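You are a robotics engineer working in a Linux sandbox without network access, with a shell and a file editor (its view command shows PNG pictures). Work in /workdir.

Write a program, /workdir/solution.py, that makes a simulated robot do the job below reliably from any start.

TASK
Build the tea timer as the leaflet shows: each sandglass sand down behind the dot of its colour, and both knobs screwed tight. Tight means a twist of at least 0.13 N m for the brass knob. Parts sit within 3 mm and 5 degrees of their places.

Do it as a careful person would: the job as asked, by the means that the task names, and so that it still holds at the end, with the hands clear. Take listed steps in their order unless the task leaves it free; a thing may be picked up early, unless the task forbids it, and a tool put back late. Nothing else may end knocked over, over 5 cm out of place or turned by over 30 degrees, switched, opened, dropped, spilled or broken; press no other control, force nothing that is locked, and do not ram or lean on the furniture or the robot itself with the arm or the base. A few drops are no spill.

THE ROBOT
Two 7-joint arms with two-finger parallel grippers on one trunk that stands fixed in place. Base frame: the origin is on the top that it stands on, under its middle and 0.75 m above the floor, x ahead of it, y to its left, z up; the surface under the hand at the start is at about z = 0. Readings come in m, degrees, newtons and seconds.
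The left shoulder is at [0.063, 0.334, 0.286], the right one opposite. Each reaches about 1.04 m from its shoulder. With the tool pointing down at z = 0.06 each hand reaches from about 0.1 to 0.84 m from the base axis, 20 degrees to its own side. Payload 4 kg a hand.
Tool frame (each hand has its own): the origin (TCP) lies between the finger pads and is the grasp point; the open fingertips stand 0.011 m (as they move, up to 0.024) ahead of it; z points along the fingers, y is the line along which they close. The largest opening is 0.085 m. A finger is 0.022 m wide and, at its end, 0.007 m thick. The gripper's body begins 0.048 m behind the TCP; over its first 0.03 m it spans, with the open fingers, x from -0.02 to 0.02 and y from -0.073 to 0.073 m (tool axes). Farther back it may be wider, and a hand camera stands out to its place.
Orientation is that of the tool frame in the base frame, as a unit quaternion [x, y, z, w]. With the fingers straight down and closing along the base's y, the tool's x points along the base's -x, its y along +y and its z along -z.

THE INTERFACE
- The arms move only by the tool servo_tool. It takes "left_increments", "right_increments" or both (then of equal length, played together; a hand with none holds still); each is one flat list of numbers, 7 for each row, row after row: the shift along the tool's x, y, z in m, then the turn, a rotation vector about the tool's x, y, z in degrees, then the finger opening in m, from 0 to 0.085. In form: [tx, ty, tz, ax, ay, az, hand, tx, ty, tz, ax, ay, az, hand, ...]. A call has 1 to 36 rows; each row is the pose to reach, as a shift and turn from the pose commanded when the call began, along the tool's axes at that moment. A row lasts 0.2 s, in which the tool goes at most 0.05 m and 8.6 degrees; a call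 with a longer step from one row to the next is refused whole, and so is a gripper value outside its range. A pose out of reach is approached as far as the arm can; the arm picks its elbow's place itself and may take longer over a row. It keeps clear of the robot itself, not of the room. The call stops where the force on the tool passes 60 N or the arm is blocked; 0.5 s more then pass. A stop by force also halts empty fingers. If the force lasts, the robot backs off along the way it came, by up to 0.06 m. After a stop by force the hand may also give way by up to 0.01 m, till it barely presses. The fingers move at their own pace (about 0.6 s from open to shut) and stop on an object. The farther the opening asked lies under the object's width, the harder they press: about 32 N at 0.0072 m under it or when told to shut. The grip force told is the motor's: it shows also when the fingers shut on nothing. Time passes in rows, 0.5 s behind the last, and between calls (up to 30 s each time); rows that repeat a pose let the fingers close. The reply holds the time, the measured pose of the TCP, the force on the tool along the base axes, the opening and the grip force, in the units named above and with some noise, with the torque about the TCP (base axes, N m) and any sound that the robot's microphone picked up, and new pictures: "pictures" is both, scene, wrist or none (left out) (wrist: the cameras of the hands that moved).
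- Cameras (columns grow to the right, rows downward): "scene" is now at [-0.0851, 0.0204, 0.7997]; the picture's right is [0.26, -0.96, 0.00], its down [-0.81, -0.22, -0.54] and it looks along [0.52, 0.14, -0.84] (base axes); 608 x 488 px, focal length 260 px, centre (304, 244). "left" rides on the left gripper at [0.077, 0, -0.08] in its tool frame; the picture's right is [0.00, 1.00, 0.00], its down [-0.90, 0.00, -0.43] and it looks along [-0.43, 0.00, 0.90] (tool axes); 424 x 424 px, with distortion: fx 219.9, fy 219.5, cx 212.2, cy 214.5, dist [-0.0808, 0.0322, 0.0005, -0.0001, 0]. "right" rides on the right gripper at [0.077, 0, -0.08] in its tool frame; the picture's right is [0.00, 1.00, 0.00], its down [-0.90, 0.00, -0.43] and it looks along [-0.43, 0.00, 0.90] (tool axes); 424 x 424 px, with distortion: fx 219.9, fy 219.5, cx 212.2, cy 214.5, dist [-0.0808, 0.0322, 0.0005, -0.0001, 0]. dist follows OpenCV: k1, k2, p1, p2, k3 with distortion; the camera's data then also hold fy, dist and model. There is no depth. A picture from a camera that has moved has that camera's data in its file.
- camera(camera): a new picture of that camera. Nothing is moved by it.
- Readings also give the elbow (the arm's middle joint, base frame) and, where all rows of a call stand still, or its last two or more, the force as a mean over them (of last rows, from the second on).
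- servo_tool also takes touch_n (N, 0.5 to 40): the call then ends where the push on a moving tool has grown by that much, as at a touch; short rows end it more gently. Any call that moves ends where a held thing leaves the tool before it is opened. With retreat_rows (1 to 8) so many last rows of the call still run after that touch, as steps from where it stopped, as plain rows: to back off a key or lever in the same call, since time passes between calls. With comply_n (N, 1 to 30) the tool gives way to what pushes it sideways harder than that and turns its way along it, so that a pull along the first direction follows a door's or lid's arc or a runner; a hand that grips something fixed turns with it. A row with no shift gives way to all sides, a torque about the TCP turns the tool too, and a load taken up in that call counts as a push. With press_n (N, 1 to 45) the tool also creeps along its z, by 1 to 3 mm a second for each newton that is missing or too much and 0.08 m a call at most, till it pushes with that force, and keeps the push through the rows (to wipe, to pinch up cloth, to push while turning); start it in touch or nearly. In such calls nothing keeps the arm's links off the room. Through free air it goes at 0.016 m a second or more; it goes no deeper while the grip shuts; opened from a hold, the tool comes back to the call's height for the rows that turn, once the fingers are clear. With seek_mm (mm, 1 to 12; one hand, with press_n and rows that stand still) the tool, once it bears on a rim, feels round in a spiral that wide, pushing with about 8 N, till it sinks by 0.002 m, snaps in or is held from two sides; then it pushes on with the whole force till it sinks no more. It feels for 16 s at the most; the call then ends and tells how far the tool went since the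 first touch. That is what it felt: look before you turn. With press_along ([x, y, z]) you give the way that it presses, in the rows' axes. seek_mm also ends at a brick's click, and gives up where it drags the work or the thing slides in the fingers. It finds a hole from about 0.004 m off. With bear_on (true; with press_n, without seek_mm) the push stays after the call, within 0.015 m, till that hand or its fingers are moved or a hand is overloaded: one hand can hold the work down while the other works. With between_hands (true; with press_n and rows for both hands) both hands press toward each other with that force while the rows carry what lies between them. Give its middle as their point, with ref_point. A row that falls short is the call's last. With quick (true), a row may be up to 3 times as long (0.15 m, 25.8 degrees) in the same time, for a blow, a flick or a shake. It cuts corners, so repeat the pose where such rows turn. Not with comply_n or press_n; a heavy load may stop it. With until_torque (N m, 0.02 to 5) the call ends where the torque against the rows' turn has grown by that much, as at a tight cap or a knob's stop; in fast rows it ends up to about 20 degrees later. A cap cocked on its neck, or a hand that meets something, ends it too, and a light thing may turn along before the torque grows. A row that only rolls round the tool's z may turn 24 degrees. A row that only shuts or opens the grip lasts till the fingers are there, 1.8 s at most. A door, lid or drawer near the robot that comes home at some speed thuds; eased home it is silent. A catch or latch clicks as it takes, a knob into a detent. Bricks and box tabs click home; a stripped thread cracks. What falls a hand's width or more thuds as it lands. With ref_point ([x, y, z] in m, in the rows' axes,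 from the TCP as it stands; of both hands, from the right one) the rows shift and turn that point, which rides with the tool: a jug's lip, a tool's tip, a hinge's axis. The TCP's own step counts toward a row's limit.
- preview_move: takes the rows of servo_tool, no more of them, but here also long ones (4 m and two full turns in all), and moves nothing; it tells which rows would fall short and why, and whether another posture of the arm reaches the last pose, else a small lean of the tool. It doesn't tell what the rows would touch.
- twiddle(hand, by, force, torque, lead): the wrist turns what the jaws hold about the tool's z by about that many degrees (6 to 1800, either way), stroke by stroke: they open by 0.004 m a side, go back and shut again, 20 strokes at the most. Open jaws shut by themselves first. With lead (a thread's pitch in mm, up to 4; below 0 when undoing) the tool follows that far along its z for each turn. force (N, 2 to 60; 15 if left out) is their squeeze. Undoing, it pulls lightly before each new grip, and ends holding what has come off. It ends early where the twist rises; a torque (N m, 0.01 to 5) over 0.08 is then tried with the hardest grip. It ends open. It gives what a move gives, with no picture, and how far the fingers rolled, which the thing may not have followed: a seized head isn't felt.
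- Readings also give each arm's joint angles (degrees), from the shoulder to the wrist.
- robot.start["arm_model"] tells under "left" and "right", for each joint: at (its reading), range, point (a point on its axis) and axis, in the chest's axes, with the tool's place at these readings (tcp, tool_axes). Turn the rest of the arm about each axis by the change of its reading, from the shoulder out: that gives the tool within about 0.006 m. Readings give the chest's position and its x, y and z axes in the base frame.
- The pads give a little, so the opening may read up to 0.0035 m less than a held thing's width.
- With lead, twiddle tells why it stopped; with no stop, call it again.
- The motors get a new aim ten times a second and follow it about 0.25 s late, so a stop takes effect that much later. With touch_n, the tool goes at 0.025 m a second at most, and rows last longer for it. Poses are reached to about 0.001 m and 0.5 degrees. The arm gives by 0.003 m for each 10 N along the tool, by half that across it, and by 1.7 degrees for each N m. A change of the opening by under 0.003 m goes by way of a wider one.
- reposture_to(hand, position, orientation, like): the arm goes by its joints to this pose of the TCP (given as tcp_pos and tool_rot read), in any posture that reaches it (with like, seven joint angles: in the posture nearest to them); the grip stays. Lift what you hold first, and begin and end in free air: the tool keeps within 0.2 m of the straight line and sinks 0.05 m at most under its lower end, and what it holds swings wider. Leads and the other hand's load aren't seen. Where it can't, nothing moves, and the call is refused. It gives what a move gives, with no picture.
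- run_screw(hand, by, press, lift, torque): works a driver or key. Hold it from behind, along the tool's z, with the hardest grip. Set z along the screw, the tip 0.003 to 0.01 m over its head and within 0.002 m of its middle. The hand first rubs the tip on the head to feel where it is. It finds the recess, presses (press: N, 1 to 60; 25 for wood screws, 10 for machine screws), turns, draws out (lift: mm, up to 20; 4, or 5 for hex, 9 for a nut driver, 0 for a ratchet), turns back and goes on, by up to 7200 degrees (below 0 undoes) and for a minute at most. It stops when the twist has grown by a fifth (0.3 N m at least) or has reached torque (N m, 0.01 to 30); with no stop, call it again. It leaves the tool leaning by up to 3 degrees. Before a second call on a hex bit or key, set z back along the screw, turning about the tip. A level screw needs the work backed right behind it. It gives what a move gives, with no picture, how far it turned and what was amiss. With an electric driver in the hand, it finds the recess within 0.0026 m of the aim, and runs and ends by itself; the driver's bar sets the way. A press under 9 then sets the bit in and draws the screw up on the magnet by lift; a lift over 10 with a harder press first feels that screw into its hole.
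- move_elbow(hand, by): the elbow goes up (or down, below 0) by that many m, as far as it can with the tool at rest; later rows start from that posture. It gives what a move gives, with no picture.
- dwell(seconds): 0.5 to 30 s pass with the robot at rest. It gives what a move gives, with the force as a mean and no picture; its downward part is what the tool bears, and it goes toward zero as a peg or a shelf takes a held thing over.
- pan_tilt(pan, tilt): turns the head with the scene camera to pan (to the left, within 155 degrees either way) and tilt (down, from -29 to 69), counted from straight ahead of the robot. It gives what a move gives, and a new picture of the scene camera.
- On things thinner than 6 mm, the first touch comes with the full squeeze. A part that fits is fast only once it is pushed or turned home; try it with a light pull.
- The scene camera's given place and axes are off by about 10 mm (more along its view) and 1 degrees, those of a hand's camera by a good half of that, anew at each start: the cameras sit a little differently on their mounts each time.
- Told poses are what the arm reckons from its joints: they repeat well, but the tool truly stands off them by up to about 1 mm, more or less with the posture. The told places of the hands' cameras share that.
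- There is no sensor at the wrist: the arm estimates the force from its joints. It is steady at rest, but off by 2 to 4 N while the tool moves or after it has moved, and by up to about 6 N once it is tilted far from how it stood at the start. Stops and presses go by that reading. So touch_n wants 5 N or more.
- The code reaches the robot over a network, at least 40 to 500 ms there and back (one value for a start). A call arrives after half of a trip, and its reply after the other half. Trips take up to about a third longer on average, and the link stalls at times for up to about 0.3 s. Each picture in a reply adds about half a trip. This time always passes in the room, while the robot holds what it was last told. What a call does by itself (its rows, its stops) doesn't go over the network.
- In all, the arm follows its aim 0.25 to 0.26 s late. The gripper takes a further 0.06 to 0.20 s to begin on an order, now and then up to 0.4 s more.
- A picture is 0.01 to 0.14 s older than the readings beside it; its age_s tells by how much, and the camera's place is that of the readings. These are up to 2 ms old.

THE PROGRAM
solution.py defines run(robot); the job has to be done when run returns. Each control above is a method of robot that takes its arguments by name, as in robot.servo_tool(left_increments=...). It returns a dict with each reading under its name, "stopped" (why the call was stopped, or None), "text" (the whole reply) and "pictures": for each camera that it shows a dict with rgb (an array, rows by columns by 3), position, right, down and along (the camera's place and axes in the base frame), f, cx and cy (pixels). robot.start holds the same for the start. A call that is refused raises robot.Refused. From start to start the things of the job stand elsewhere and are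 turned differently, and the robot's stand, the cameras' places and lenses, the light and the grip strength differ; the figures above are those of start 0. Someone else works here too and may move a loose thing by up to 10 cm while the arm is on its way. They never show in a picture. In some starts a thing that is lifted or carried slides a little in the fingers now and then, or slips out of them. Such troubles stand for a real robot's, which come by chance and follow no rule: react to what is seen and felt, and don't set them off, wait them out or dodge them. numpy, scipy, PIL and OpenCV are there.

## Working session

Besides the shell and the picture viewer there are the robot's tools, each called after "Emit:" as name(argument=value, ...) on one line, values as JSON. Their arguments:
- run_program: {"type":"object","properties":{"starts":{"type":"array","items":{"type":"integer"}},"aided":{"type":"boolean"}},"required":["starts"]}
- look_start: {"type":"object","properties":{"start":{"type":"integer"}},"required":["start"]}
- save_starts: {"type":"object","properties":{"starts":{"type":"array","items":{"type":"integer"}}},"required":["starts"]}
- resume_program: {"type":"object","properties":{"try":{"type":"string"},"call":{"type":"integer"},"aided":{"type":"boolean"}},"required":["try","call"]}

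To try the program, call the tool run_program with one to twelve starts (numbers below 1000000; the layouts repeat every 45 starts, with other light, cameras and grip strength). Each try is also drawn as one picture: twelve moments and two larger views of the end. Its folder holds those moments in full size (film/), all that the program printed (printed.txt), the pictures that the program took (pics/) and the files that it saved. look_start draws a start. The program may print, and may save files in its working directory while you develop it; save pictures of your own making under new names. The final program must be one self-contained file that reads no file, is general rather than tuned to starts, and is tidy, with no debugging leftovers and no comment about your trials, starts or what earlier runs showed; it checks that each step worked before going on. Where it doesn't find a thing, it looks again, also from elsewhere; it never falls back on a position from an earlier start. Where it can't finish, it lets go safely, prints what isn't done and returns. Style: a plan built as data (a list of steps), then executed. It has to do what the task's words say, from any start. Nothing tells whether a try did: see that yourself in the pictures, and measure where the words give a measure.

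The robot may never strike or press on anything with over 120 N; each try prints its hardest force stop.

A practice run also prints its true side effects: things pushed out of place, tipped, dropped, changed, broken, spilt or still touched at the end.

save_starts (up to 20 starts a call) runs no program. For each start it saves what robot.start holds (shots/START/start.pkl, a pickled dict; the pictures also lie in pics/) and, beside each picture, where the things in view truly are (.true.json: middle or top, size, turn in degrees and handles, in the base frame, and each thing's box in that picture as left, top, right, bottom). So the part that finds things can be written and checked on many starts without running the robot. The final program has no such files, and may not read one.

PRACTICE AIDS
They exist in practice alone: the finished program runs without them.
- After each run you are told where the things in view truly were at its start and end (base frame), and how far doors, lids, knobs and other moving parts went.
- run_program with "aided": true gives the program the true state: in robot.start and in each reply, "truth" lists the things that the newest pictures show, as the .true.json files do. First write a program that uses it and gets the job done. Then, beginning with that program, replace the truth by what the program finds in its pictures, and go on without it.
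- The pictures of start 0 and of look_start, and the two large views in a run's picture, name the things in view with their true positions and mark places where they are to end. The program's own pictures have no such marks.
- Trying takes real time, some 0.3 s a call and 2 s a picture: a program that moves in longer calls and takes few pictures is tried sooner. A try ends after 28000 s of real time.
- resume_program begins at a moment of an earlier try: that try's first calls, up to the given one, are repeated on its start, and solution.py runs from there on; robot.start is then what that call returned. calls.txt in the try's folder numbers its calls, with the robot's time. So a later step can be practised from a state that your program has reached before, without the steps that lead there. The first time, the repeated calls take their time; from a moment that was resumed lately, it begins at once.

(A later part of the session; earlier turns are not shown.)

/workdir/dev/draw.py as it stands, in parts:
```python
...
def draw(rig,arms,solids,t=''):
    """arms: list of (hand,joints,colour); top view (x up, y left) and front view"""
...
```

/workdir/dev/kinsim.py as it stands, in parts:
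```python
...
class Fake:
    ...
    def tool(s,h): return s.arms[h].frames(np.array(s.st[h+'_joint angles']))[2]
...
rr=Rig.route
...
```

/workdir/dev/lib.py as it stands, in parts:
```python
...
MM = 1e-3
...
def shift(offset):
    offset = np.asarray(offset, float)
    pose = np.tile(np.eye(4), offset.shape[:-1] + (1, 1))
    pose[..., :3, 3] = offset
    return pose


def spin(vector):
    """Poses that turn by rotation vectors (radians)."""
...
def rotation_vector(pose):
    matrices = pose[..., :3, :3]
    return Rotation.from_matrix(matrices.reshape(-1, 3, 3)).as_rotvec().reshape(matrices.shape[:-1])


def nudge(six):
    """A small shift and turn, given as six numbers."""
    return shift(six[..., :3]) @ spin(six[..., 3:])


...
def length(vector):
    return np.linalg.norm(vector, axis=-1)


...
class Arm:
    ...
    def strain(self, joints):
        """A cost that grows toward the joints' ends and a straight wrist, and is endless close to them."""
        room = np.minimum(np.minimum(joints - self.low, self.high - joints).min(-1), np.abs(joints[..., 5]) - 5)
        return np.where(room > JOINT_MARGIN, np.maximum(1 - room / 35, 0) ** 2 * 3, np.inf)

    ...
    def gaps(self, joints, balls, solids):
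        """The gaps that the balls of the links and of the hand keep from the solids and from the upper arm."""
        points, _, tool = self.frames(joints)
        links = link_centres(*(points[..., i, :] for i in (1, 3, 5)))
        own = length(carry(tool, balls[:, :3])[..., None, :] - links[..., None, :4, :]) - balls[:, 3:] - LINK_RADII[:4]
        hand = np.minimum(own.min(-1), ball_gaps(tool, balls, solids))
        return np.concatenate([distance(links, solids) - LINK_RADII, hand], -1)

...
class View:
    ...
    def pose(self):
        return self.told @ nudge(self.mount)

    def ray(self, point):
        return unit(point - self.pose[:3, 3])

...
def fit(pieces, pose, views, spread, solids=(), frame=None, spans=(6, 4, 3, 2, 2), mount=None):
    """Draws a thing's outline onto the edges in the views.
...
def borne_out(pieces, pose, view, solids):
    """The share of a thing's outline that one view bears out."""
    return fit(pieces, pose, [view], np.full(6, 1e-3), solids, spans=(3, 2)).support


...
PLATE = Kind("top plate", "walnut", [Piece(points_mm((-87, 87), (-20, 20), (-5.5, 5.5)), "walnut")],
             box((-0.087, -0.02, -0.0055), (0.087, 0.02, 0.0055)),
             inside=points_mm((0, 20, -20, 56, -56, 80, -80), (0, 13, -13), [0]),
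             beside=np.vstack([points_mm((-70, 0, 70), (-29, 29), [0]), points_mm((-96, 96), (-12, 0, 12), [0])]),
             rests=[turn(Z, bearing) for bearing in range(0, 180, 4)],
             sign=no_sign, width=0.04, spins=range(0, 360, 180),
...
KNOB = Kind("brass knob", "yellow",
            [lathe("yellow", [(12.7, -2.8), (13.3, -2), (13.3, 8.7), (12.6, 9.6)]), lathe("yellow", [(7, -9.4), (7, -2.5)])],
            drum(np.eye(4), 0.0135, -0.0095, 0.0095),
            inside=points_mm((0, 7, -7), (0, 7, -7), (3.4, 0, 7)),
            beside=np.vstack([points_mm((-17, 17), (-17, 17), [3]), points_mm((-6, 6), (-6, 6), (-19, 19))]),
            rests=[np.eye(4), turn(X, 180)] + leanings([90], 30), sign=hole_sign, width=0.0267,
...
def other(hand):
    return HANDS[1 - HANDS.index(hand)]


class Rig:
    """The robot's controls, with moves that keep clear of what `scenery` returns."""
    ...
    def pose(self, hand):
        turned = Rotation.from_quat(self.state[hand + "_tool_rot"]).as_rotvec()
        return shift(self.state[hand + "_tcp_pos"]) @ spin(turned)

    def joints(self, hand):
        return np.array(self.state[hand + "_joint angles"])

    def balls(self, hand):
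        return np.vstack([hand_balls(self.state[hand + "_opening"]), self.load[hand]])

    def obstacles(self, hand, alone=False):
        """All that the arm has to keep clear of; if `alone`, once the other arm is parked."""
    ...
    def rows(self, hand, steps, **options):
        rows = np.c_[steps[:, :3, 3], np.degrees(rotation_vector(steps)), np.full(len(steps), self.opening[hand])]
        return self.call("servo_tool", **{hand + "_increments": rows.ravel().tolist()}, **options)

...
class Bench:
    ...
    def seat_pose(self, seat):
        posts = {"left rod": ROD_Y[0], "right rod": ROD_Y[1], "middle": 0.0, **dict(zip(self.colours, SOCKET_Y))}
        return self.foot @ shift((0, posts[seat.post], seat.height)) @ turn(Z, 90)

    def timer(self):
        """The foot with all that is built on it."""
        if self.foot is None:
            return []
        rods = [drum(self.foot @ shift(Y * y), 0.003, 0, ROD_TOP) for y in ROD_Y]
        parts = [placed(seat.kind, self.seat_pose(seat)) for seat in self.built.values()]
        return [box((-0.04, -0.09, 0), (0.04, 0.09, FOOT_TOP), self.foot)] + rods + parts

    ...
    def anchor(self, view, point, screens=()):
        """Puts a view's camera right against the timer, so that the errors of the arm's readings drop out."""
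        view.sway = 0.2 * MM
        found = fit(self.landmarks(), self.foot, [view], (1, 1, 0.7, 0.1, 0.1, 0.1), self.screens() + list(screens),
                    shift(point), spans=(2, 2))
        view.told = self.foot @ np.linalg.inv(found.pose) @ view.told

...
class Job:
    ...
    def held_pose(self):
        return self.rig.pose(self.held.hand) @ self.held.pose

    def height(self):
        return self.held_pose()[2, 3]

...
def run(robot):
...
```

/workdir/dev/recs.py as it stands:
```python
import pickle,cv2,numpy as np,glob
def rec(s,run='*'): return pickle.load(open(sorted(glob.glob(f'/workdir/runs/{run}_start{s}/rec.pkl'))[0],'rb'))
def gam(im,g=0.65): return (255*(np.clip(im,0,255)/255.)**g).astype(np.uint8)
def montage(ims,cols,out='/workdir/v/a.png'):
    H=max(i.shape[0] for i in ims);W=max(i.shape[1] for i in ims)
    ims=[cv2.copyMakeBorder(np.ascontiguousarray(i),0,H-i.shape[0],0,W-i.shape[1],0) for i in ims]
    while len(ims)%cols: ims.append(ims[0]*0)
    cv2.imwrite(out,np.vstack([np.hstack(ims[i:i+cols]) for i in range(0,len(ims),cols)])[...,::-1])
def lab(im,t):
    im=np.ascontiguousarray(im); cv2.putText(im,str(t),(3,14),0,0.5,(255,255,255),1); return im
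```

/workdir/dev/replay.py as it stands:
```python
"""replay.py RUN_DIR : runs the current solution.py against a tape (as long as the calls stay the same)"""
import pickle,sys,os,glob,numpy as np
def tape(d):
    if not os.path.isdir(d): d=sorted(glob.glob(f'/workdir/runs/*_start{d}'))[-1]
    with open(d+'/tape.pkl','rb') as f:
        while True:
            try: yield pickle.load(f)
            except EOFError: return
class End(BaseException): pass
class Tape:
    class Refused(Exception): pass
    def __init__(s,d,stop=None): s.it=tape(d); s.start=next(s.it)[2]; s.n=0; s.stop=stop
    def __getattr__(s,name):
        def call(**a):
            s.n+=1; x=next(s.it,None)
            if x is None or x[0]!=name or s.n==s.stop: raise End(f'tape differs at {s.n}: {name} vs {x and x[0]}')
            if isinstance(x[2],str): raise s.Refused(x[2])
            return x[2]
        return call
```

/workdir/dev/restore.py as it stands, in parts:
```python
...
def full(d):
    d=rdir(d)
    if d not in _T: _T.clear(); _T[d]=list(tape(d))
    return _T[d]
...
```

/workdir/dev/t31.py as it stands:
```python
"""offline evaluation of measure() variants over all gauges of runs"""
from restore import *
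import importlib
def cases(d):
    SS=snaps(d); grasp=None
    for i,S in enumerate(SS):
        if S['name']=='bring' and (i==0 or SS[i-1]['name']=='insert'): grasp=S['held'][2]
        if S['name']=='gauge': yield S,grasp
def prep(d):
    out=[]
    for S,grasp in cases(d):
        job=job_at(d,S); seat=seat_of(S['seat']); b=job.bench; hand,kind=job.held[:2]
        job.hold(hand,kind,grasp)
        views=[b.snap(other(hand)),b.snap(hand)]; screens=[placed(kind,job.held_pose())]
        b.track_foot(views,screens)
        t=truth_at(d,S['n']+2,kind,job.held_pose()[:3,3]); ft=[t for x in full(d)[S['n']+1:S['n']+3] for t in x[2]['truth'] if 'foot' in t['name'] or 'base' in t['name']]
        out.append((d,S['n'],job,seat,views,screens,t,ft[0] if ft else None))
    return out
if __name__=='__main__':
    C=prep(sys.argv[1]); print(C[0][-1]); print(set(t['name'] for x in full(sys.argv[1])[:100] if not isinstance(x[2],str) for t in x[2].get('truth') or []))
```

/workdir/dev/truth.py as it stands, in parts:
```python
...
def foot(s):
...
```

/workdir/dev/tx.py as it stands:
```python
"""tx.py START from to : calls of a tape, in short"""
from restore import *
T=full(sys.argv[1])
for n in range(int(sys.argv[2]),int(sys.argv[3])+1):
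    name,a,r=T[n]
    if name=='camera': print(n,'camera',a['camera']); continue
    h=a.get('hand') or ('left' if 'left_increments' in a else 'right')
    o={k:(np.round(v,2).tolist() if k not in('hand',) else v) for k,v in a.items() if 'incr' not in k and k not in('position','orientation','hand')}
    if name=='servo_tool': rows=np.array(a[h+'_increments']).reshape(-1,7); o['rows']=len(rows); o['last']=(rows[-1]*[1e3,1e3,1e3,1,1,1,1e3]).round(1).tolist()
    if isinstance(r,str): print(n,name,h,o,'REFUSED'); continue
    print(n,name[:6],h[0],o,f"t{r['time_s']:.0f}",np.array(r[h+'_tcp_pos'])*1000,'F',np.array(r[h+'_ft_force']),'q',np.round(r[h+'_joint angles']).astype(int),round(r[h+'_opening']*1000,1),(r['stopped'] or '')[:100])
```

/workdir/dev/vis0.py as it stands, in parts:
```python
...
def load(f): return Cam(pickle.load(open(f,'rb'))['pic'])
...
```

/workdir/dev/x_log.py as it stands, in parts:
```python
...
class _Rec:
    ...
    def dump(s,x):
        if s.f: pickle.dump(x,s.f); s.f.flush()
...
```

```bash
cd /workdir/dev && cat > t32.py <<'EOF'
from t31 import *
import copy,time
RES={}
def variant(job,seat,views,screens,own,prior,anchor_own=False):
    b=job.bench; hand,kind,pose=job.held[:3]; vs=[copy.copy(v) for v in views]; pt=b.seat_pose(seat._replace(height=seat.entry))[:3,3]
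    b.anchor(vs[0],pt,screens)
    if anchor_own: b.anchor(vs[1],pt,screens)
    vs[1].sway=own*MM; tool=job.rig.pose(hand); timer=b.timer(); sw=1 if kind is KNOB else prior[1]
    P=fit(kind.pieces,tool@pose,vs,(prior[0],1.0,prior[0],0.2,sw,0.2),timer,tool,spans=(4,3,2,2)).pose
    return P,[borne_out(kind.pieces,P,v,timer) for v in vs]
for d in sys.argv[1:]:
    for d,n,job,seat,views,screens,t,ft in prep(d):
        if t is None or ft is None or (d=='29' and n>275): continue
        b=job.bench
        def err(P): return ((P[:3,3]-b.foot[:3,3])-(np.array(t['centre'])-np.array(ft['centre'])*(1,1,0)))*1000
        k=seat.kind.name.split()[-1]+(' hi' if job.height()>seat.entry+0.02 else '')
        RES.setdefault((k,'prior'),[]).append(np.r_[err(job.held_pose()),0,0])
        for nm,a in {'o1 p1.5':(1,(1.5,1.5)),'o1 p3':(1,(3,3)),'o2 p1.5':(2,(1.5,1.5)),'o.5 p1.5':(.5,(1.5,1.5)),'o1 p1.5 A':(1,(1.5,1.5),True)}.items():
            P,s=variant(job,seat,views,screens,*a); RES.setdefault((k,nm),[]).append(np.r_[err(P),s])
pickle.dump(RES,open('/tmp/res32_%s.pkl'%sys.argv[1],'wb'))
EOF
(python t32.py 29 2 & python t32.py 11 4 17; wait); python - <<'EOF'
import pickle,numpy as np,glob
np.set_printoptions(precision=2,suppress=True)
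R={}
for f in glob.glob('/tmp/res32_*'):
    for k,v in pickle.load(open(f,'rb')).items(): R.setdefault(k,[]).extend(v)
for k in sorted(R,key=lambda k:k[0]):
    A=np.array(R[k]); print(f'{k[0]:13}{k[1]:10}',len(A),'mean',A[:,:3].mean(0).round(1),'rms',np.sqrt((A[:,:3]**2).mean(0)).round(1),'max',np.abs(A[:,:3]).max(0).round(1),'sup',np.median(A[:,3:],0),A[:,3:].min(0))
EOF
```

```text
knob         prior      13 mean [0.2 0.2 0.2] rms [0.9 0.9 1.9] max [1.6 2.1 4.3] sup [0. 0.] [0. 0.]
knob         o1 p1.5    13 mean [ 0.3 -0.3 -0.1] rms [0.8 0.6 1.2] max [1.9 1.4 2.6] sup [0.51 0.67] [0.12 0.42]
knob         o1 p3      13 mean [ 0.2 -0.6 -0.2] rms [0.8 1.  0.8] max [1.6 2.5 1.8] sup [0.54 0.66] [0.42 0.4 ]
knob         o2 p1.5    13 mean [ 0.4 -0.2 -0.3] rms [1.  0.9 1.2] max [2.1 1.6 2.2] sup [0.52 0.67] [0.21 0.48]
knob         o.5 p1.5   13 mean [ 0.3 -0.3 -0.1] rms [0.7 0.5 1.2] max [1.6 1.3 2.3] sup [0.49 0.63] [0.15 0.37]
knob         o1 p1.5 A  13 mean [ 0.3 -0.3 -0.1] rms [0.9 0.7 1.2] max [2.2 1.5 2.8] sup [0.53 0.65] [0.14 0.48]
knob hi      prior      6 mean [0.3 0.3 0.4] rms [0.7 0.6 1.6] max [1.1 0.9 3.5] sup [0. 0.] [0. 0.]
knob hi      o1 p1.5    6 mean [ 0.3 -0.1  0.1] rms [0.6 0.3 0.7] max [0.8 0.5 1.1] sup [0.39 0.73] [0.32 0.54]
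knob hi      o1 p3      6 mean [ 0.3 -0.2  0. ] rms [0.6 0.5 0.5] max [0.8 1.  1.1] sup [0.41 0.7 ] [0.38 0.54]
knob hi      o2 p1.5    6 mean [ 0.4 -0.  -0.1] rms [0.7 0.4 0.7] max [1.  0.6 1.5] sup [0.41 0.75] [0.36 0.54]
knob hi      o.5 p1.5   6 mean [ 0.4 -0.1  0.3] rms [0.6 0.3 0.8] max [0.9 0.6 1.7] sup [0.38 0.7 ] [0.16 0.53]
knob hi      o1 p1.5 A  6 mean [ 0.5 -0.1  0. ] rms [0.7 0.2 0.6] max [1.1 0.4 1.2] sup [0.39 0.73] [0.37 0.53]
pillar       prior      25 mean [-0.3  0.4 -0.5] rms [0.6 1.3 0.8] max [1.6 3.3 2.3] sup [0. 0.] [0. 0.]
pillar       o1 p1.5    25 mean [-0.3  0.1 -0.2] rms [0.6 1.  0.6] max [1.7 2.4 1.6] sup [0.61 0.47] [0.25 0.18]
pillar       o1 p3      25 mean [-0.3 -0.1 -0.1] rms [0.6 1.  0.8] max [1.6 2.3 1.9] sup [0.62 0.47] [0.29 0.17]
pillar       o2 p1.5    25 mean [-0.3  0.1 -0.2] rms [0.7 1.1 0.6] max [2.2 2.5 1.6] sup [0.61 0.48] [0.26 0.18]
pillar       o.5 p1.5   25 mean [-0.3  0.1 -0.2] rms [0.6 1.  0.7] max [1.1 2.5 1.9] sup [0.62 0.46] [0.23 0.17]
pillar       o1 p1.5 A  25 mean [-0.2  0.1 -0.1] rms [0.6 1.  0.6] max [1.6 2.  1.3] sup [0.62 0.46] [0.27 0.19]
pillar hi    prior      10 mean [-0.4  0.6 -0.4] rms [0.6 1.2 0.7] max [1.3 2.5 1.5] sup [0. 0.] [0. 0.]
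pillar hi    o1 p1.5    10 mean [-0.3  0.1 -0. ] rms [0.6 0.7 0.5] max [1.  1.3 1. ] sup [0.75 0.57] [0.5  0.43]
pillar hi    o1 p3      10 mean [-0.3 -0.1  0.1] rms [0.6 0.7 0.6] max [1.  1.2 1.3] sup [0.76 0.57] [0.51 0.42]
pillar hi    o2 p1.5    10 mean [-0.3  0.   0. ] rms [0.6 0.7 0.6] max [1.1 1.5 1. ] sup [0.76 0.57] [0.56 0.44]
pillar hi    o.5 p1.5   10 mean [-0.3  0.1  0.1] rms [0.7 0.6 0.4] max [1.1 0.9 1. ] sup [0.75 0.56] [0.51 0.42]
pillar hi    o1 p1.5 A  10 mean [-0.2  0.   0.1] rms [0.5 0.7 0.5] max [1.  1.5 1. ] sup [0.76 0.55] [0.51 0.42]
plate        prior      15 mean [-1.   0.6  0.2] rms [1.6 1.  1.1] max [2.6 2.2 3.9] sup [0. 0.] [0. 0.]
plate        o1 p1.5    15 mean [-0.7  0.8  0.1] rms [1.1 1.3 0.5] max [1.7 2.8 0.8] sup [0.67 0.84] [0.56 0.68]
plate        o1 p3      15 mean [-0.7  0.8  0. ] rms [1.2 1.4 0.6] max [1.7 2.9 0.9] sup [0.67 0.83] [0.57 0.69]
plate        o2 p1.5    15 mean [-0.7  0.8 -0.1] rms [1.2 1.4 0.6] max [1.8 2.9 1.1] sup [0.66 0.84] [0.58 0.68]
plate        o.5 p1.5   15 mean [-0.9  0.9  0.3] rms [1.2 1.3 0.5] max [1.5 2.8 1. ] sup [0.65 0.87] [0.48 0.68]
plate        o1 p1.5 A  15 mean [-0.7  0.8  0.1] rms [1.1 1.3 0.5] max [1.7 2.8 0.8] sup [0.67 0.84] [0.56 0.68]
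plate hi     prior      4 mean [-0.5  1.  -0.2] rms [1.  1.3 0.4] max [1.7 2.  0.5] sup [0. 0.] [0. 0.]
plate hi     o1 p1.5    4 mean [-0.3  1.3  0.3] rms [0.5 1.7 0.4] max [0.6 2.9 0.7] sup [0.61 0.86] [0.5  0.76]
plate hi     o1 p3      4 mean [-0.3  1.3  0.3] rms [0.5 1.7 0.5] max [0.6 3.1 0.7] sup [0.61 0.86] [0.5  0.76]
plate hi     o2 p1.5    4 mean [-0.3  1.4  0.2] rms [0.4 1.8 0.4] max [0.7 2.9 0.7] sup [0.63 0.86] [0.5  0.76]
plate hi     o.5 p1.5   4 mean [-0.5  1.2  0.4] rms [0.9 1.5 0.5] max [1.2 2.8 0.7] sup [0.53 0.86] [0.5  0.76]
plate hi     o1 p1.5 A  4 mean [-0.3  1.3  0.3] rms [0.5 1.7 0.4] max [0.6 2.9 0.7] sup [0.61 0.86] [0.5  0.76]
sandglass    prior      42 mean [0.1 0.3 0.7] rms [0.7 0.8 1.9] max [1.9 2.  5.9] sup [0. 0.] [0. 0.]
sandglass    o1 p1.5    42 mean [ 0.1 -0.2  0.3] rms [0.8 0.7 1.1] max [3.1 1.6 3.5] sup [0.47 0.55] [0.26 0.1 ]
sandglass    o1 p3      42 mean [ 0.  -0.5  0. ] rms [0.8 0.9 0.9] max [2.9 2.  2.8] sup [0.49 0.54] [0.26 0.1 ]
sandglass    o2 p1.5    42 mean [ 0.1 -0.3  0.5] rms [0.8 0.6 1.4] max [2.4 1.4 4.4] sup [0.48 0.56] [0.26 0.1 ]
sandglass    o.5 p1.5   42 mean [ 0.1 -0.1  0.2] rms [0.9 0.7 1.1] max [2.8 1.5 3.9] sup [0.45 0.53] [0.26 0.1 ]
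sandglass    o1 p1.5 A  42 mean [ 0.1 -0.3  0.3] rms [0.7 0.7 1.3] max [1.9 1.4 4. ] sup [0.48 0.54] [0.26 0.09]
sandglass hi prior      15 mean [-0.2  0.2  0.8] rms [0.6 0.7 1.9] max [1.1 1.6 6.1] sup [0. 0.] [0. 0.]
sandglass hi o1 p1.5    15 mean [-0.   0.1  1.1] rms [0.6 0.6 1.7] max [1.4 1.3 4.9] sup [0.55 0.37] [0.   0.09]
sandglass hi o1 p3      15 mean [-0.   0.2  0.8] rms [0.6 0.7 1.4] max [1.3 1.4 2.6] sup [0.6  0.37] [0.   0.11]
sandglass hi o2 p1.5    15 mean [0.  0.  1.2] rms [0.7 0.4 1.8] max [1.5 0.8 5.5] sup [0.54 0.42] [0.   0.09]
sandglass hi o.5 p1.5   15 mean [-0.1  0.2  1.1] rms [0.5 0.7 1.9] max [1.1 1.8 5.7] sup [0.58 0.37] [0.   0.07]
sandglass hi o1 p1.5 A  15 mean [-0.1  0.   1.1] rms [0.5 0.7 1.6] max [1.1 1.3 4.4] sup [0.55 0.37] [0.  0.1]
```

```bash
cd /workdir/dev && cat > t33.py <<'EOF'
from t31 import *
import copy,time
for d in sys.argv[1:]:
    for d,n,job,seat,views,screens,t,ft in prep(d):
        if t is None or ft is None or (d=='29' and n>275): continue
        b=job.bench; hand,kind,pose=job.held[:3]; pr=(job.held_pose()[:3,3]-t['centre'])*1000
        v0=views[0].told.copy(); b.anchor(views[0],b.seat_pose(seat._replace(height=seat.entry))[:3,3],screens); views[1].sway=MM; tool=job.rig.pose(hand); timer=b.timer()
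        P=fit(kind.pieces,tool@pose,views,(2,1.0,2,0.2,2,0.2),timer,tool,spans=(4,3,2,2)).pose
        fe=(b.foot[:3,3]-np.array(ft['centre'])*(1,1,0))*1000; e=(P[:3,3]-t['centre'])*1000
        if kind is PLATE or np.abs(e-fe).max()>1.9 or np.abs(pr).max()>3:
            print(d,n,kind.name[:9],hand[0],'h%.0f'%((job.height()-seat.height)*1000),'foot',fe[:2],round(np.degrees(rotation_vector(b.foot))[2]-ft['yaw']-90,1),'prior',pr,'fit',e,'anch',(views[0].told-v0)[:3,3]*1000,np.array([borne_out(kind.pieces,P,v,timer) for v in views])*10,'ray',views[0].ray(P[:3,3]))
EOF
(python t33.py 29 2 >/tmp/a & python t33.py 11 4 17 >/tmp/b; wait); cat /tmp/a /tmp/b
```

```text
29 138 red sandg r h136 foot [0.1 0. ] 0.4 prior [-0.7  0.5 -0.5] fit [-0.7  0.7  1.8] anch [0.1 0.3 0.1] [6.5 3.1] ray [-0.7 -0.7  0.2]
29 265 top plate l h46 foot [ 0.6 -1.3] -0.3 prior [ 0.4 -0.  -0.6] fit [0.2 0.2 0.4] anch [-0.  -0.   0.1] [6.1 8.6] ray [-0.2  0.9 -0.3]
29 269 top plate l h29 foot [ 0.6 -1.2] -0.2 prior [ 0.8 -0.3 -0. ] fit [ 1.1 -0.1  0.3] anch [-0.  0.  0.] [6.1 8.8] ray [-0.1  0.9 -0.3]
29 273 top plate l h21 foot [ 0.5 -1.3] -0.3 prior [ 0.5 -0.2 -0.2] fit [ 0.4 -0.1  0.5] anch [-0.  0.  0.] [6.3 8.9] ray [-0.1  0.9 -0.4]
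2 265 top plate l h46 foot [ 0.3 -1.9] -0.2 prior [-0.4  0.2 -0.7] fit [-0.2  1.1 -0.3] anch [-0.   0.   0.3] [6.1 8.6] ray [-0.2  0.9 -0.3]
2 269 top plate l h27 foot [ 0.1 -1.9] 0.0 prior [-0.7  0.3 -1.1] fit [-0.6  1.  -1.1] anch [ 0. -0.  0.] [5.6 8.7] ray [-0.2  0.9 -0.3]
2 273 top plate l h21 foot [ 0.2 -1.5] -0.0 prior [-0.5 -0.3 -0.6] fit [-0.5  0.4 -1. ] anch [0. 0. 0.] [6.1 8.7] ray [-0.2  0.9 -0.4]
2 276 top plate l h25 foot [-0.  -1.7] 0.3 prior [ 0.2 -0.1 -0.6] fit [ 0.3  0.7 -1.1] anch [ 0.  -0.   0.1] [5.7 8.3] ray [-0.2  0.9 -0.4]
2 281 top plate l h-2 foot [-0.4 -1. ] 0.6 prior [-0.5  0.8 -1.1] fit [-0.5  1.1 -1. ] anch [0.  0.1 0.1] [6.3 8.9] ray [-0.2  0.9 -0.4]
2 312 brass kno l h29 foot [-0.6 -0.4] 0.3 prior [ 0.4 -0.   3.2] fit [-0.1 -0.2 -0. ] anch [-0.8 -0.3  0.7] [4.2 7.2] ray [-0.2  0.9 -0.3]
2 316 brass kno l h16 foot [-0.9 -0.3] 0.3 prior [-0.  -0.2  4. ] fit [-0.1 -0.4  0.6] anch [-1.  -0.3  0.9] [4.6 7.3] ray [-0.2  0.9 -0.3]
2 320 brass kno l h4 foot [-1.2  0.3] 0.5 prior [ 0.4 -0.1  3.8] fit [ 0.5 -0.8  0.6] anch [-1.   0.2  0.7] [5.2 6.7] ray [-0.2  0.9 -0.4]
11 164 red sandg l h137 foot [-0.8  0.5] 1.0 prior [-1.2  0.2  0.2] fit [-0.9  1.4 -2.1] anch [-0.1 -0.4  0. ] [0.  5.8] ray [-0.9 -0.3  0.3]
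11 292 top plate l h46 foot [ 0.6 -0.3] 0.1 prior [-1.1  0.5  0.5] fit [-0.   0.3  0.7] anch [ 0.1 -0.   0.7] [5.  7.6] ray [-0.9 -0.3 -0.3]
11 296 top plate l h29 foot [ 1.  -0.1] 0.0 prior [-1.2  0.1 -0.4] fit [-0.3  0.2 -0.1] anch [ 0.1 -0.1  0.4] [6.8 7.6] ray [-0.9 -0.3 -0.3]
11 300 top plate l h20 foot [1.1 0.1] -0.1 prior [-1.5  0.1  3.8] fit [-0.6 -0.   0.2] anch [ 0.1 -0.   0.3] [5.8 7.3] ray [-0.9 -0.3 -0.4]
11 303 top plate l h30 foot [1.1 0.1] -0.0 prior [-0.9 -0.2  0.9] fit [-0.5 -0.2  0.6] anch [ 0.1 -0.1  0.3] [7.  7.2] ray [-0.9 -0.3 -0.3]
11 306 top plate l h29 foot [ 0.9 -0.1] 0.0 prior [-1.5 -0.   0.3] fit [-0.8 -0.2  0.3] anch [ 0.1 -0.   0.4] [7.3 7.4] ray [-0.9 -0.3 -0.3]
11 311 top plate l h11 foot [ 0.8 -0.1] 0.0 prior [-1.6 -0.4  0.4] fit [-0.8 -0.8  0.3] anch [-0.  -0.2  0.2] [6.7 7.6] ray [-0.9 -0.3 -0.4]
11 314 top plate l h29 foot [ 0.9 -0.2] 0.0 prior [-1.1  0.2 -0.3] fit [-0.6  0.   0.3] anch [ 0.1 -0.1  0.5] [7.5 7.7] ray [-0.9 -0.3 -0.3]
11 319 top plate l h-0 foot [ 0.2 -0.8] 0.1 prior [-1.6  0.1  0.2] fit [-1.1  0.4  0.6] anch [-0.4 -0.   0.4] [7.3 6.8] ray [-0.8 -0.3 -0.4]
4 251 top plate l h46 foot [-0.6  0. ] 0.1 prior [ 0.2 -0.1 -0.5] fit [-0.4  0.3 -0.3] anch [0.  0.  0.2] [8.5 8.9] ray [-0.7  0.2 -0.7]
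4 255 top plate l h29 foot [-1.1  0.3] -0.2 prior [ 1.1 -0.  -0.2] fit [ 0.2  0.4 -0.3] anch [0.  0.  0.2] [7.1 9.1] ray [-0.7  0.2 -0.7]
4 260 top plate l h-1 foot [-0.3 -0.1] 0.0 prior [-0.4 -0.2 -0.3] fit [-0.8  0.1  0.1] anch [ 0.2 -0.1  0. ] [7.3 8.8] ray [-0.6  0.2 -0.7]
17 73 green san l h14 foot [0.4 0.9] 0.1 prior [1.4 0.3 2.6] fit [3.5 0.3 0.4] anch [-0.1 -0.2  0.6] [3.8 4.1] ray [-0.8  0.2 -0.6]
17 76 green san l h16 foot [0.1 1. ] 0.1 prior [0.4 0.1 3.9] fit [ 0.6 -1.   1.4] anch [-0.4 -0.   0.6] [3.1 4.1] ray [-0.8  0.3 -0.6]
17 80 green san l h4 foot [0.3 1.1] 0.1 prior [1.1 0.1 3.1] fit [0.2 1.4 2.3] anch [-0.2 -0.   0.6] [3.2 1.6] ray [-0.7  0.2 -0.6]
17 145 red sandg r h136 foot [0.1 0.7] 0.6 prior [0.1 0.1 5.6] fit [0.7 1.  2.7] anch [ 0.   0.2 -0.3] [3.8 1.3] ray [-0.9 -0.3 -0.2]
17 149 red sandg r h16 foot [-0.3  0.9] -0.0 prior [-0.  -0.5  5.4] fit [1.  0.1 1.1] anch [-0.1  0.5 -0.5] [5.5 4.2] ray [-0.7 -0.3 -0.6]
17 152 red sandg r h18 foot [0.1 0.7] -0.0 prior [0.1 0.2 5.1] fit [0.9 0.3 1.3] anch [-0.4  0.4  0.5] [5.7 1.7] ray [-0.7 -0.3 -0.6]
17 156 red sandg r h5 foot [-0.2  0.8] 0.2 prior [ 0.4 -0.1  5.4] fit [1.1 1.  2.3] anch [-0.2  0.4 -0.6] [4.6 2. ] ray [-0.7 -0.3 -0.6]
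```

```bash
cd /workdir/dev && cat > t34.py <<'EOF'
from restore import *
np.set_printoptions(precision=2)
def P(st,h): return shift(st[h+'_tcp_pos'])@spin(Rotation.from_quat(st[h+'_tool_rot']).as_rotvec())
A=[]
for d in sys.argv[1:]:
    T=full(d); st=T[0][2]; prev=''
    for n,(name,a,r) in enumerate(T[1:],1):
        if isinstance(r,str) or name=='camera': continue
        if name=='servo_tool' and not r['stopped'] and 'press_n' not in a:
            h='left' if 'left_increments' in a else 'right'; rows=np.array(a[h+'_increments']).reshape(-1,7)
            G=P(st,h)@nudge(np.r_[rows[-1,:3],np.radians(rows[-1,3:6])]); E=P(r,h)
            e=(E[:3,3]-G[:3,3])*1000; w=np.degrees(rotation_vector(E@np.linalg.inv(G)))
            if length(e)<4: A.append((length(rows[-1,:3])*1000,'touch_n' in a,prev=='reposture_to',length(e[:2]),abs(e[2]),length(w[:2]),abs(w[2])))
        st=r; prev=name
A=np.array(A,float)
for lo,hi in((0,.01),(.01,1.5),(1.5,5),(5,15),(15,40),(40,200)):
  for t in(0,1):
    B=A[(A[:,0]>=lo)&(A[:,0]<hi)&(A[:,1]==t)&(A[:,2]==0)]
    if len(B): print(lo,hi,'touch' if t else '',len(B),'xy z tilt yaw: med',np.median(B[:,3:],0),'90%',np.percentile(B[:,3:],90,axis=0))
EOF
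python t34.py 2 4 11 17 29; python tx.py 11 295 318 | cut -c1-190
```

```text
0 0.01  77 xy z tilt yaw: med [0.14 0.1  0.   0.  ] 90% [1.13 0.5  0.39 0.11]
0.01 1.5  3 xy z tilt yaw: med [0.25 0.62 0.22 0.16] 90% [ 0.28  1.2   0.29 32.52]
1.5 5  18 xy z tilt yaw: med [0.53 0.31 0.29 0.03] 90% [0.91 0.77 0.45 0.21]
1.5 5 touch 1 xy z tilt yaw: med [1.73 0.86 0.11 0.15] 90% [1.73 0.86 0.11 0.15]
5 15  10 xy z tilt yaw: med [0.64 0.43 0.36 0.05] 90% [1.03 3.16 0.55 0.48]
5 15 touch 38 xy z tilt yaw: med [0.45 0.35 0.26 0.  ] 90% [0.72 1.13 0.4  0.14]
15 40  103 xy z tilt yaw: med [0.45 0.37 0.13 0.  ] 90% [0.82 0.9  0.36 0.22]
15 40 touch 44 xy z tilt yaw: med [0.52 0.32 0.17 0.1 ] 90% [0.9  0.72 0.38 0.31]
40 200  95 xy z tilt yaw: med [0.5  0.31 0.11 0.  ] 90% [0.98 0.81 0.24 0.11]
40 200 touch 30 xy z tilt yaw: med [0.54 0.37 0.22 0.08] 90% [0.91 0.76 0.34 0.2 ]
295 servo_ l {'rows': 1, 'last': [0.9, 0.2, -0.2, 0.0, 0.5, -0.2, 31.0]} t645 [245.4  -5.9 176.6] F [-0.2  0.3 -0.6] q [63 28 -3 97  8 69 19] 40.0 
296 servo_ l {'rows': 3, 'last': [3.7, 0.1, 16.4, 0.3, -0.2, 0.2, 31.0]} t646 [245.3  -4.7 159.8] F [ 1.3 -1.1  0.1] q [65 29 -2 99  8 66 20] 40.0 
297 camera right
298 camera left
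299 servo_ l {'touch_n': 6, 'rows': 12, 'last': [3.3, 0.0, 11.0, -0.3, -0.2, -0.0, 31.0]} t650 [245.1  -4.9 152. ] F [ 1.  -1.4  0.2] q [65 30 -2 99  8 65 19] 40.0 stopped in row 12 (left ha
300 servo_ l {'press_n': 8, 'press_along': [0.26, 0.01, 0.97], 'rows': 4, 'last': [0.0, 0.0, 0.0, 0.0, 0.0, 0.0, 31.0]} t652 [245.   -4.8 151. ] F [1.  0.2 1.2] q [65 30 -2 99  8 64 19] 40.0
301 camera right
302 camera left
303 servo_ l {'rows': 2, 'last': [-2.9, -0.9, -12.1, -0.2, -0.2, 0.2, 31.0]} t654 [246.7  -5.1 161. ] F [ 1.3 -1.  -1.4] q [64 30 -2 98  8 66 20] 40.0 
304 camera right
305 camera left
306 servo_ l {'rows': 1, 'last': [0.8, 0.4, 0.8, 0.2, 0.1, -0.0, 31.0]} t656 [246.2  -5.9 159.4] F [ 0.9 -0.7 -1.4] q [64 30 -2 98  8 66 20] 40.0 
307 camera right
308 camera left
309 servo_ l {'touch_n': 6, 'rows': 11, 'last': [2.4, 0.6, 10.5, 0.2, 0.2, -0.1, 31.0]} t660 [245.5  -5.2 152.2] F [-1.2  0.7  0. ] q [64 30 -2 99  8 65 20] 40.0 stopped in row 11 (left hand
310 servo_ l {'press_n': 8, 'press_along': [0.26, -0.01, 0.97], 'seek_mm': 2, 'rows': 4, 'last': [0.0, 0.0, 0.0, 0.0, 0.0, 0.0, 31.0]} t664 [245.   -4.2 141.5] F [-0.3  0.1 -0.2] q [ 64  31 
311 servo_ l {'touch_n': 6, 'rows': 3, 'last': [3.1, -0.6, 6.2, 0.0, 0.3, 0.0, 31.0]} t665 [245.   -4.3 141.5] F [-0.2  0.3  0.2] q [ 64  31  -2 100   8  64  19] 40.0 stopped in row 3 (left 
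312 camera right
313 camera left
314 servo_ l {'rows': 3, 'last': [-3.7, -0.6, -18.0, 0.1, -0.1, -0.1, 31.0]} t667 [245.5  -5.7 159.8] F [-0.4  1.3 -0.9] q [64 30 -2 98  8 67 20] 40.0 
315 camera right
316 camera left
317 servo_ l {'touch_n': 6, 'rows': 12, 'last': [3.3, -0.5, 11.1, -0.0, -0.0, 0.0, 31.0]} t671 [246.1  -5.3 152.5] F [-0.6  0.   0.5] q [64 30 -2 98  8 65 20] 40.0 stopped in row 11 (left ha
318 servo_ l {'press_n': 8, 'press_along': [0.26, -0.0, 0.96], 'seek_mm': 3, 'rows': 4, 'last': [0.0, 0.0, 0.0, 0.0, 0.0, 0.0, 31.0]} t676 [244.   -3.3 130.6] F [-0.1 -0.3 -0.4] q [ 64  32  
```

```bash
cd /workdir/dev && cat > t35.py <<'EOF'
import kinsim,sys; from kinsim import *; from draw import draw; from recs import montage
ims=[]
class Stop(BaseException): pass
def route(s,h,g):
    try: return rr(s,h,g)
    except NoWay:
        a=s.arms[h]; so=s.obstacles(h); b=s.balls(h)
        for q in(s.joints(h),g):
            G=np.array([a.gaps(q,b,[x]).min() for x in so]); print(h,q.round(),'min gap',G.min().round(3),G.argmin(),len(so),'ball',a.gaps(q,b,so).argmin(),'strain',a.strain(q))
        ims.append(draw(s,[(h,s.joints(h),(255,0,0)),(h,g,(0,160,0)),(other(h),s.joints(other(h)),(0,0,255))],s.stand+s.scenery(),str(n))); raise Stop
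Rig.route=route
for n in map(int,sys.argv[1:]):
    kinsim.F=F=Fake(n); kinsim.out=[]
    try: run(F)
    except Stop: print(n,kinsim.out)
montage(ims,len(ims))
EOF
python t35.py 0 15 25
```

```text
left [  36.   29.   69.   74.  -27.   94. -152.] min gap 0.008 10 19 ball 17 strain 0.35243565098613183
left [ 10. -22.   0.  80.   0.  65.   0.] min gap -0.003 10 19 ball 3 strain 0.0
0 []
right [ 10. -22.   0.  80.   0.  65.   0.] min gap 0.048 7 37 ball 0 strain 0.0
right [ 86.  25.   0. 111.  24.  46. 137.] min gap 0.04 2 37 ball 67 strain 0.0008125903449630056
15 ['| gr r0:0.4', 'w21/70/55', '| ye r90:6.3', 'PASS 0.4+0.3']
right [ 84.  16.   0. 125.  18.  49. -17.] min gap 0.029 2 37 ball 7 strain 0.5636960395144731
right [ 10. -22.   0.  80.   0.  65.   0.] min gap 0.048 7 37 ball 0 strain 0.0
25 ['| gr l0:0.6', 'w30/45/5', '| ye r90:7.9', 'PASS 0.5+0.3', 'w25/45/70']
```

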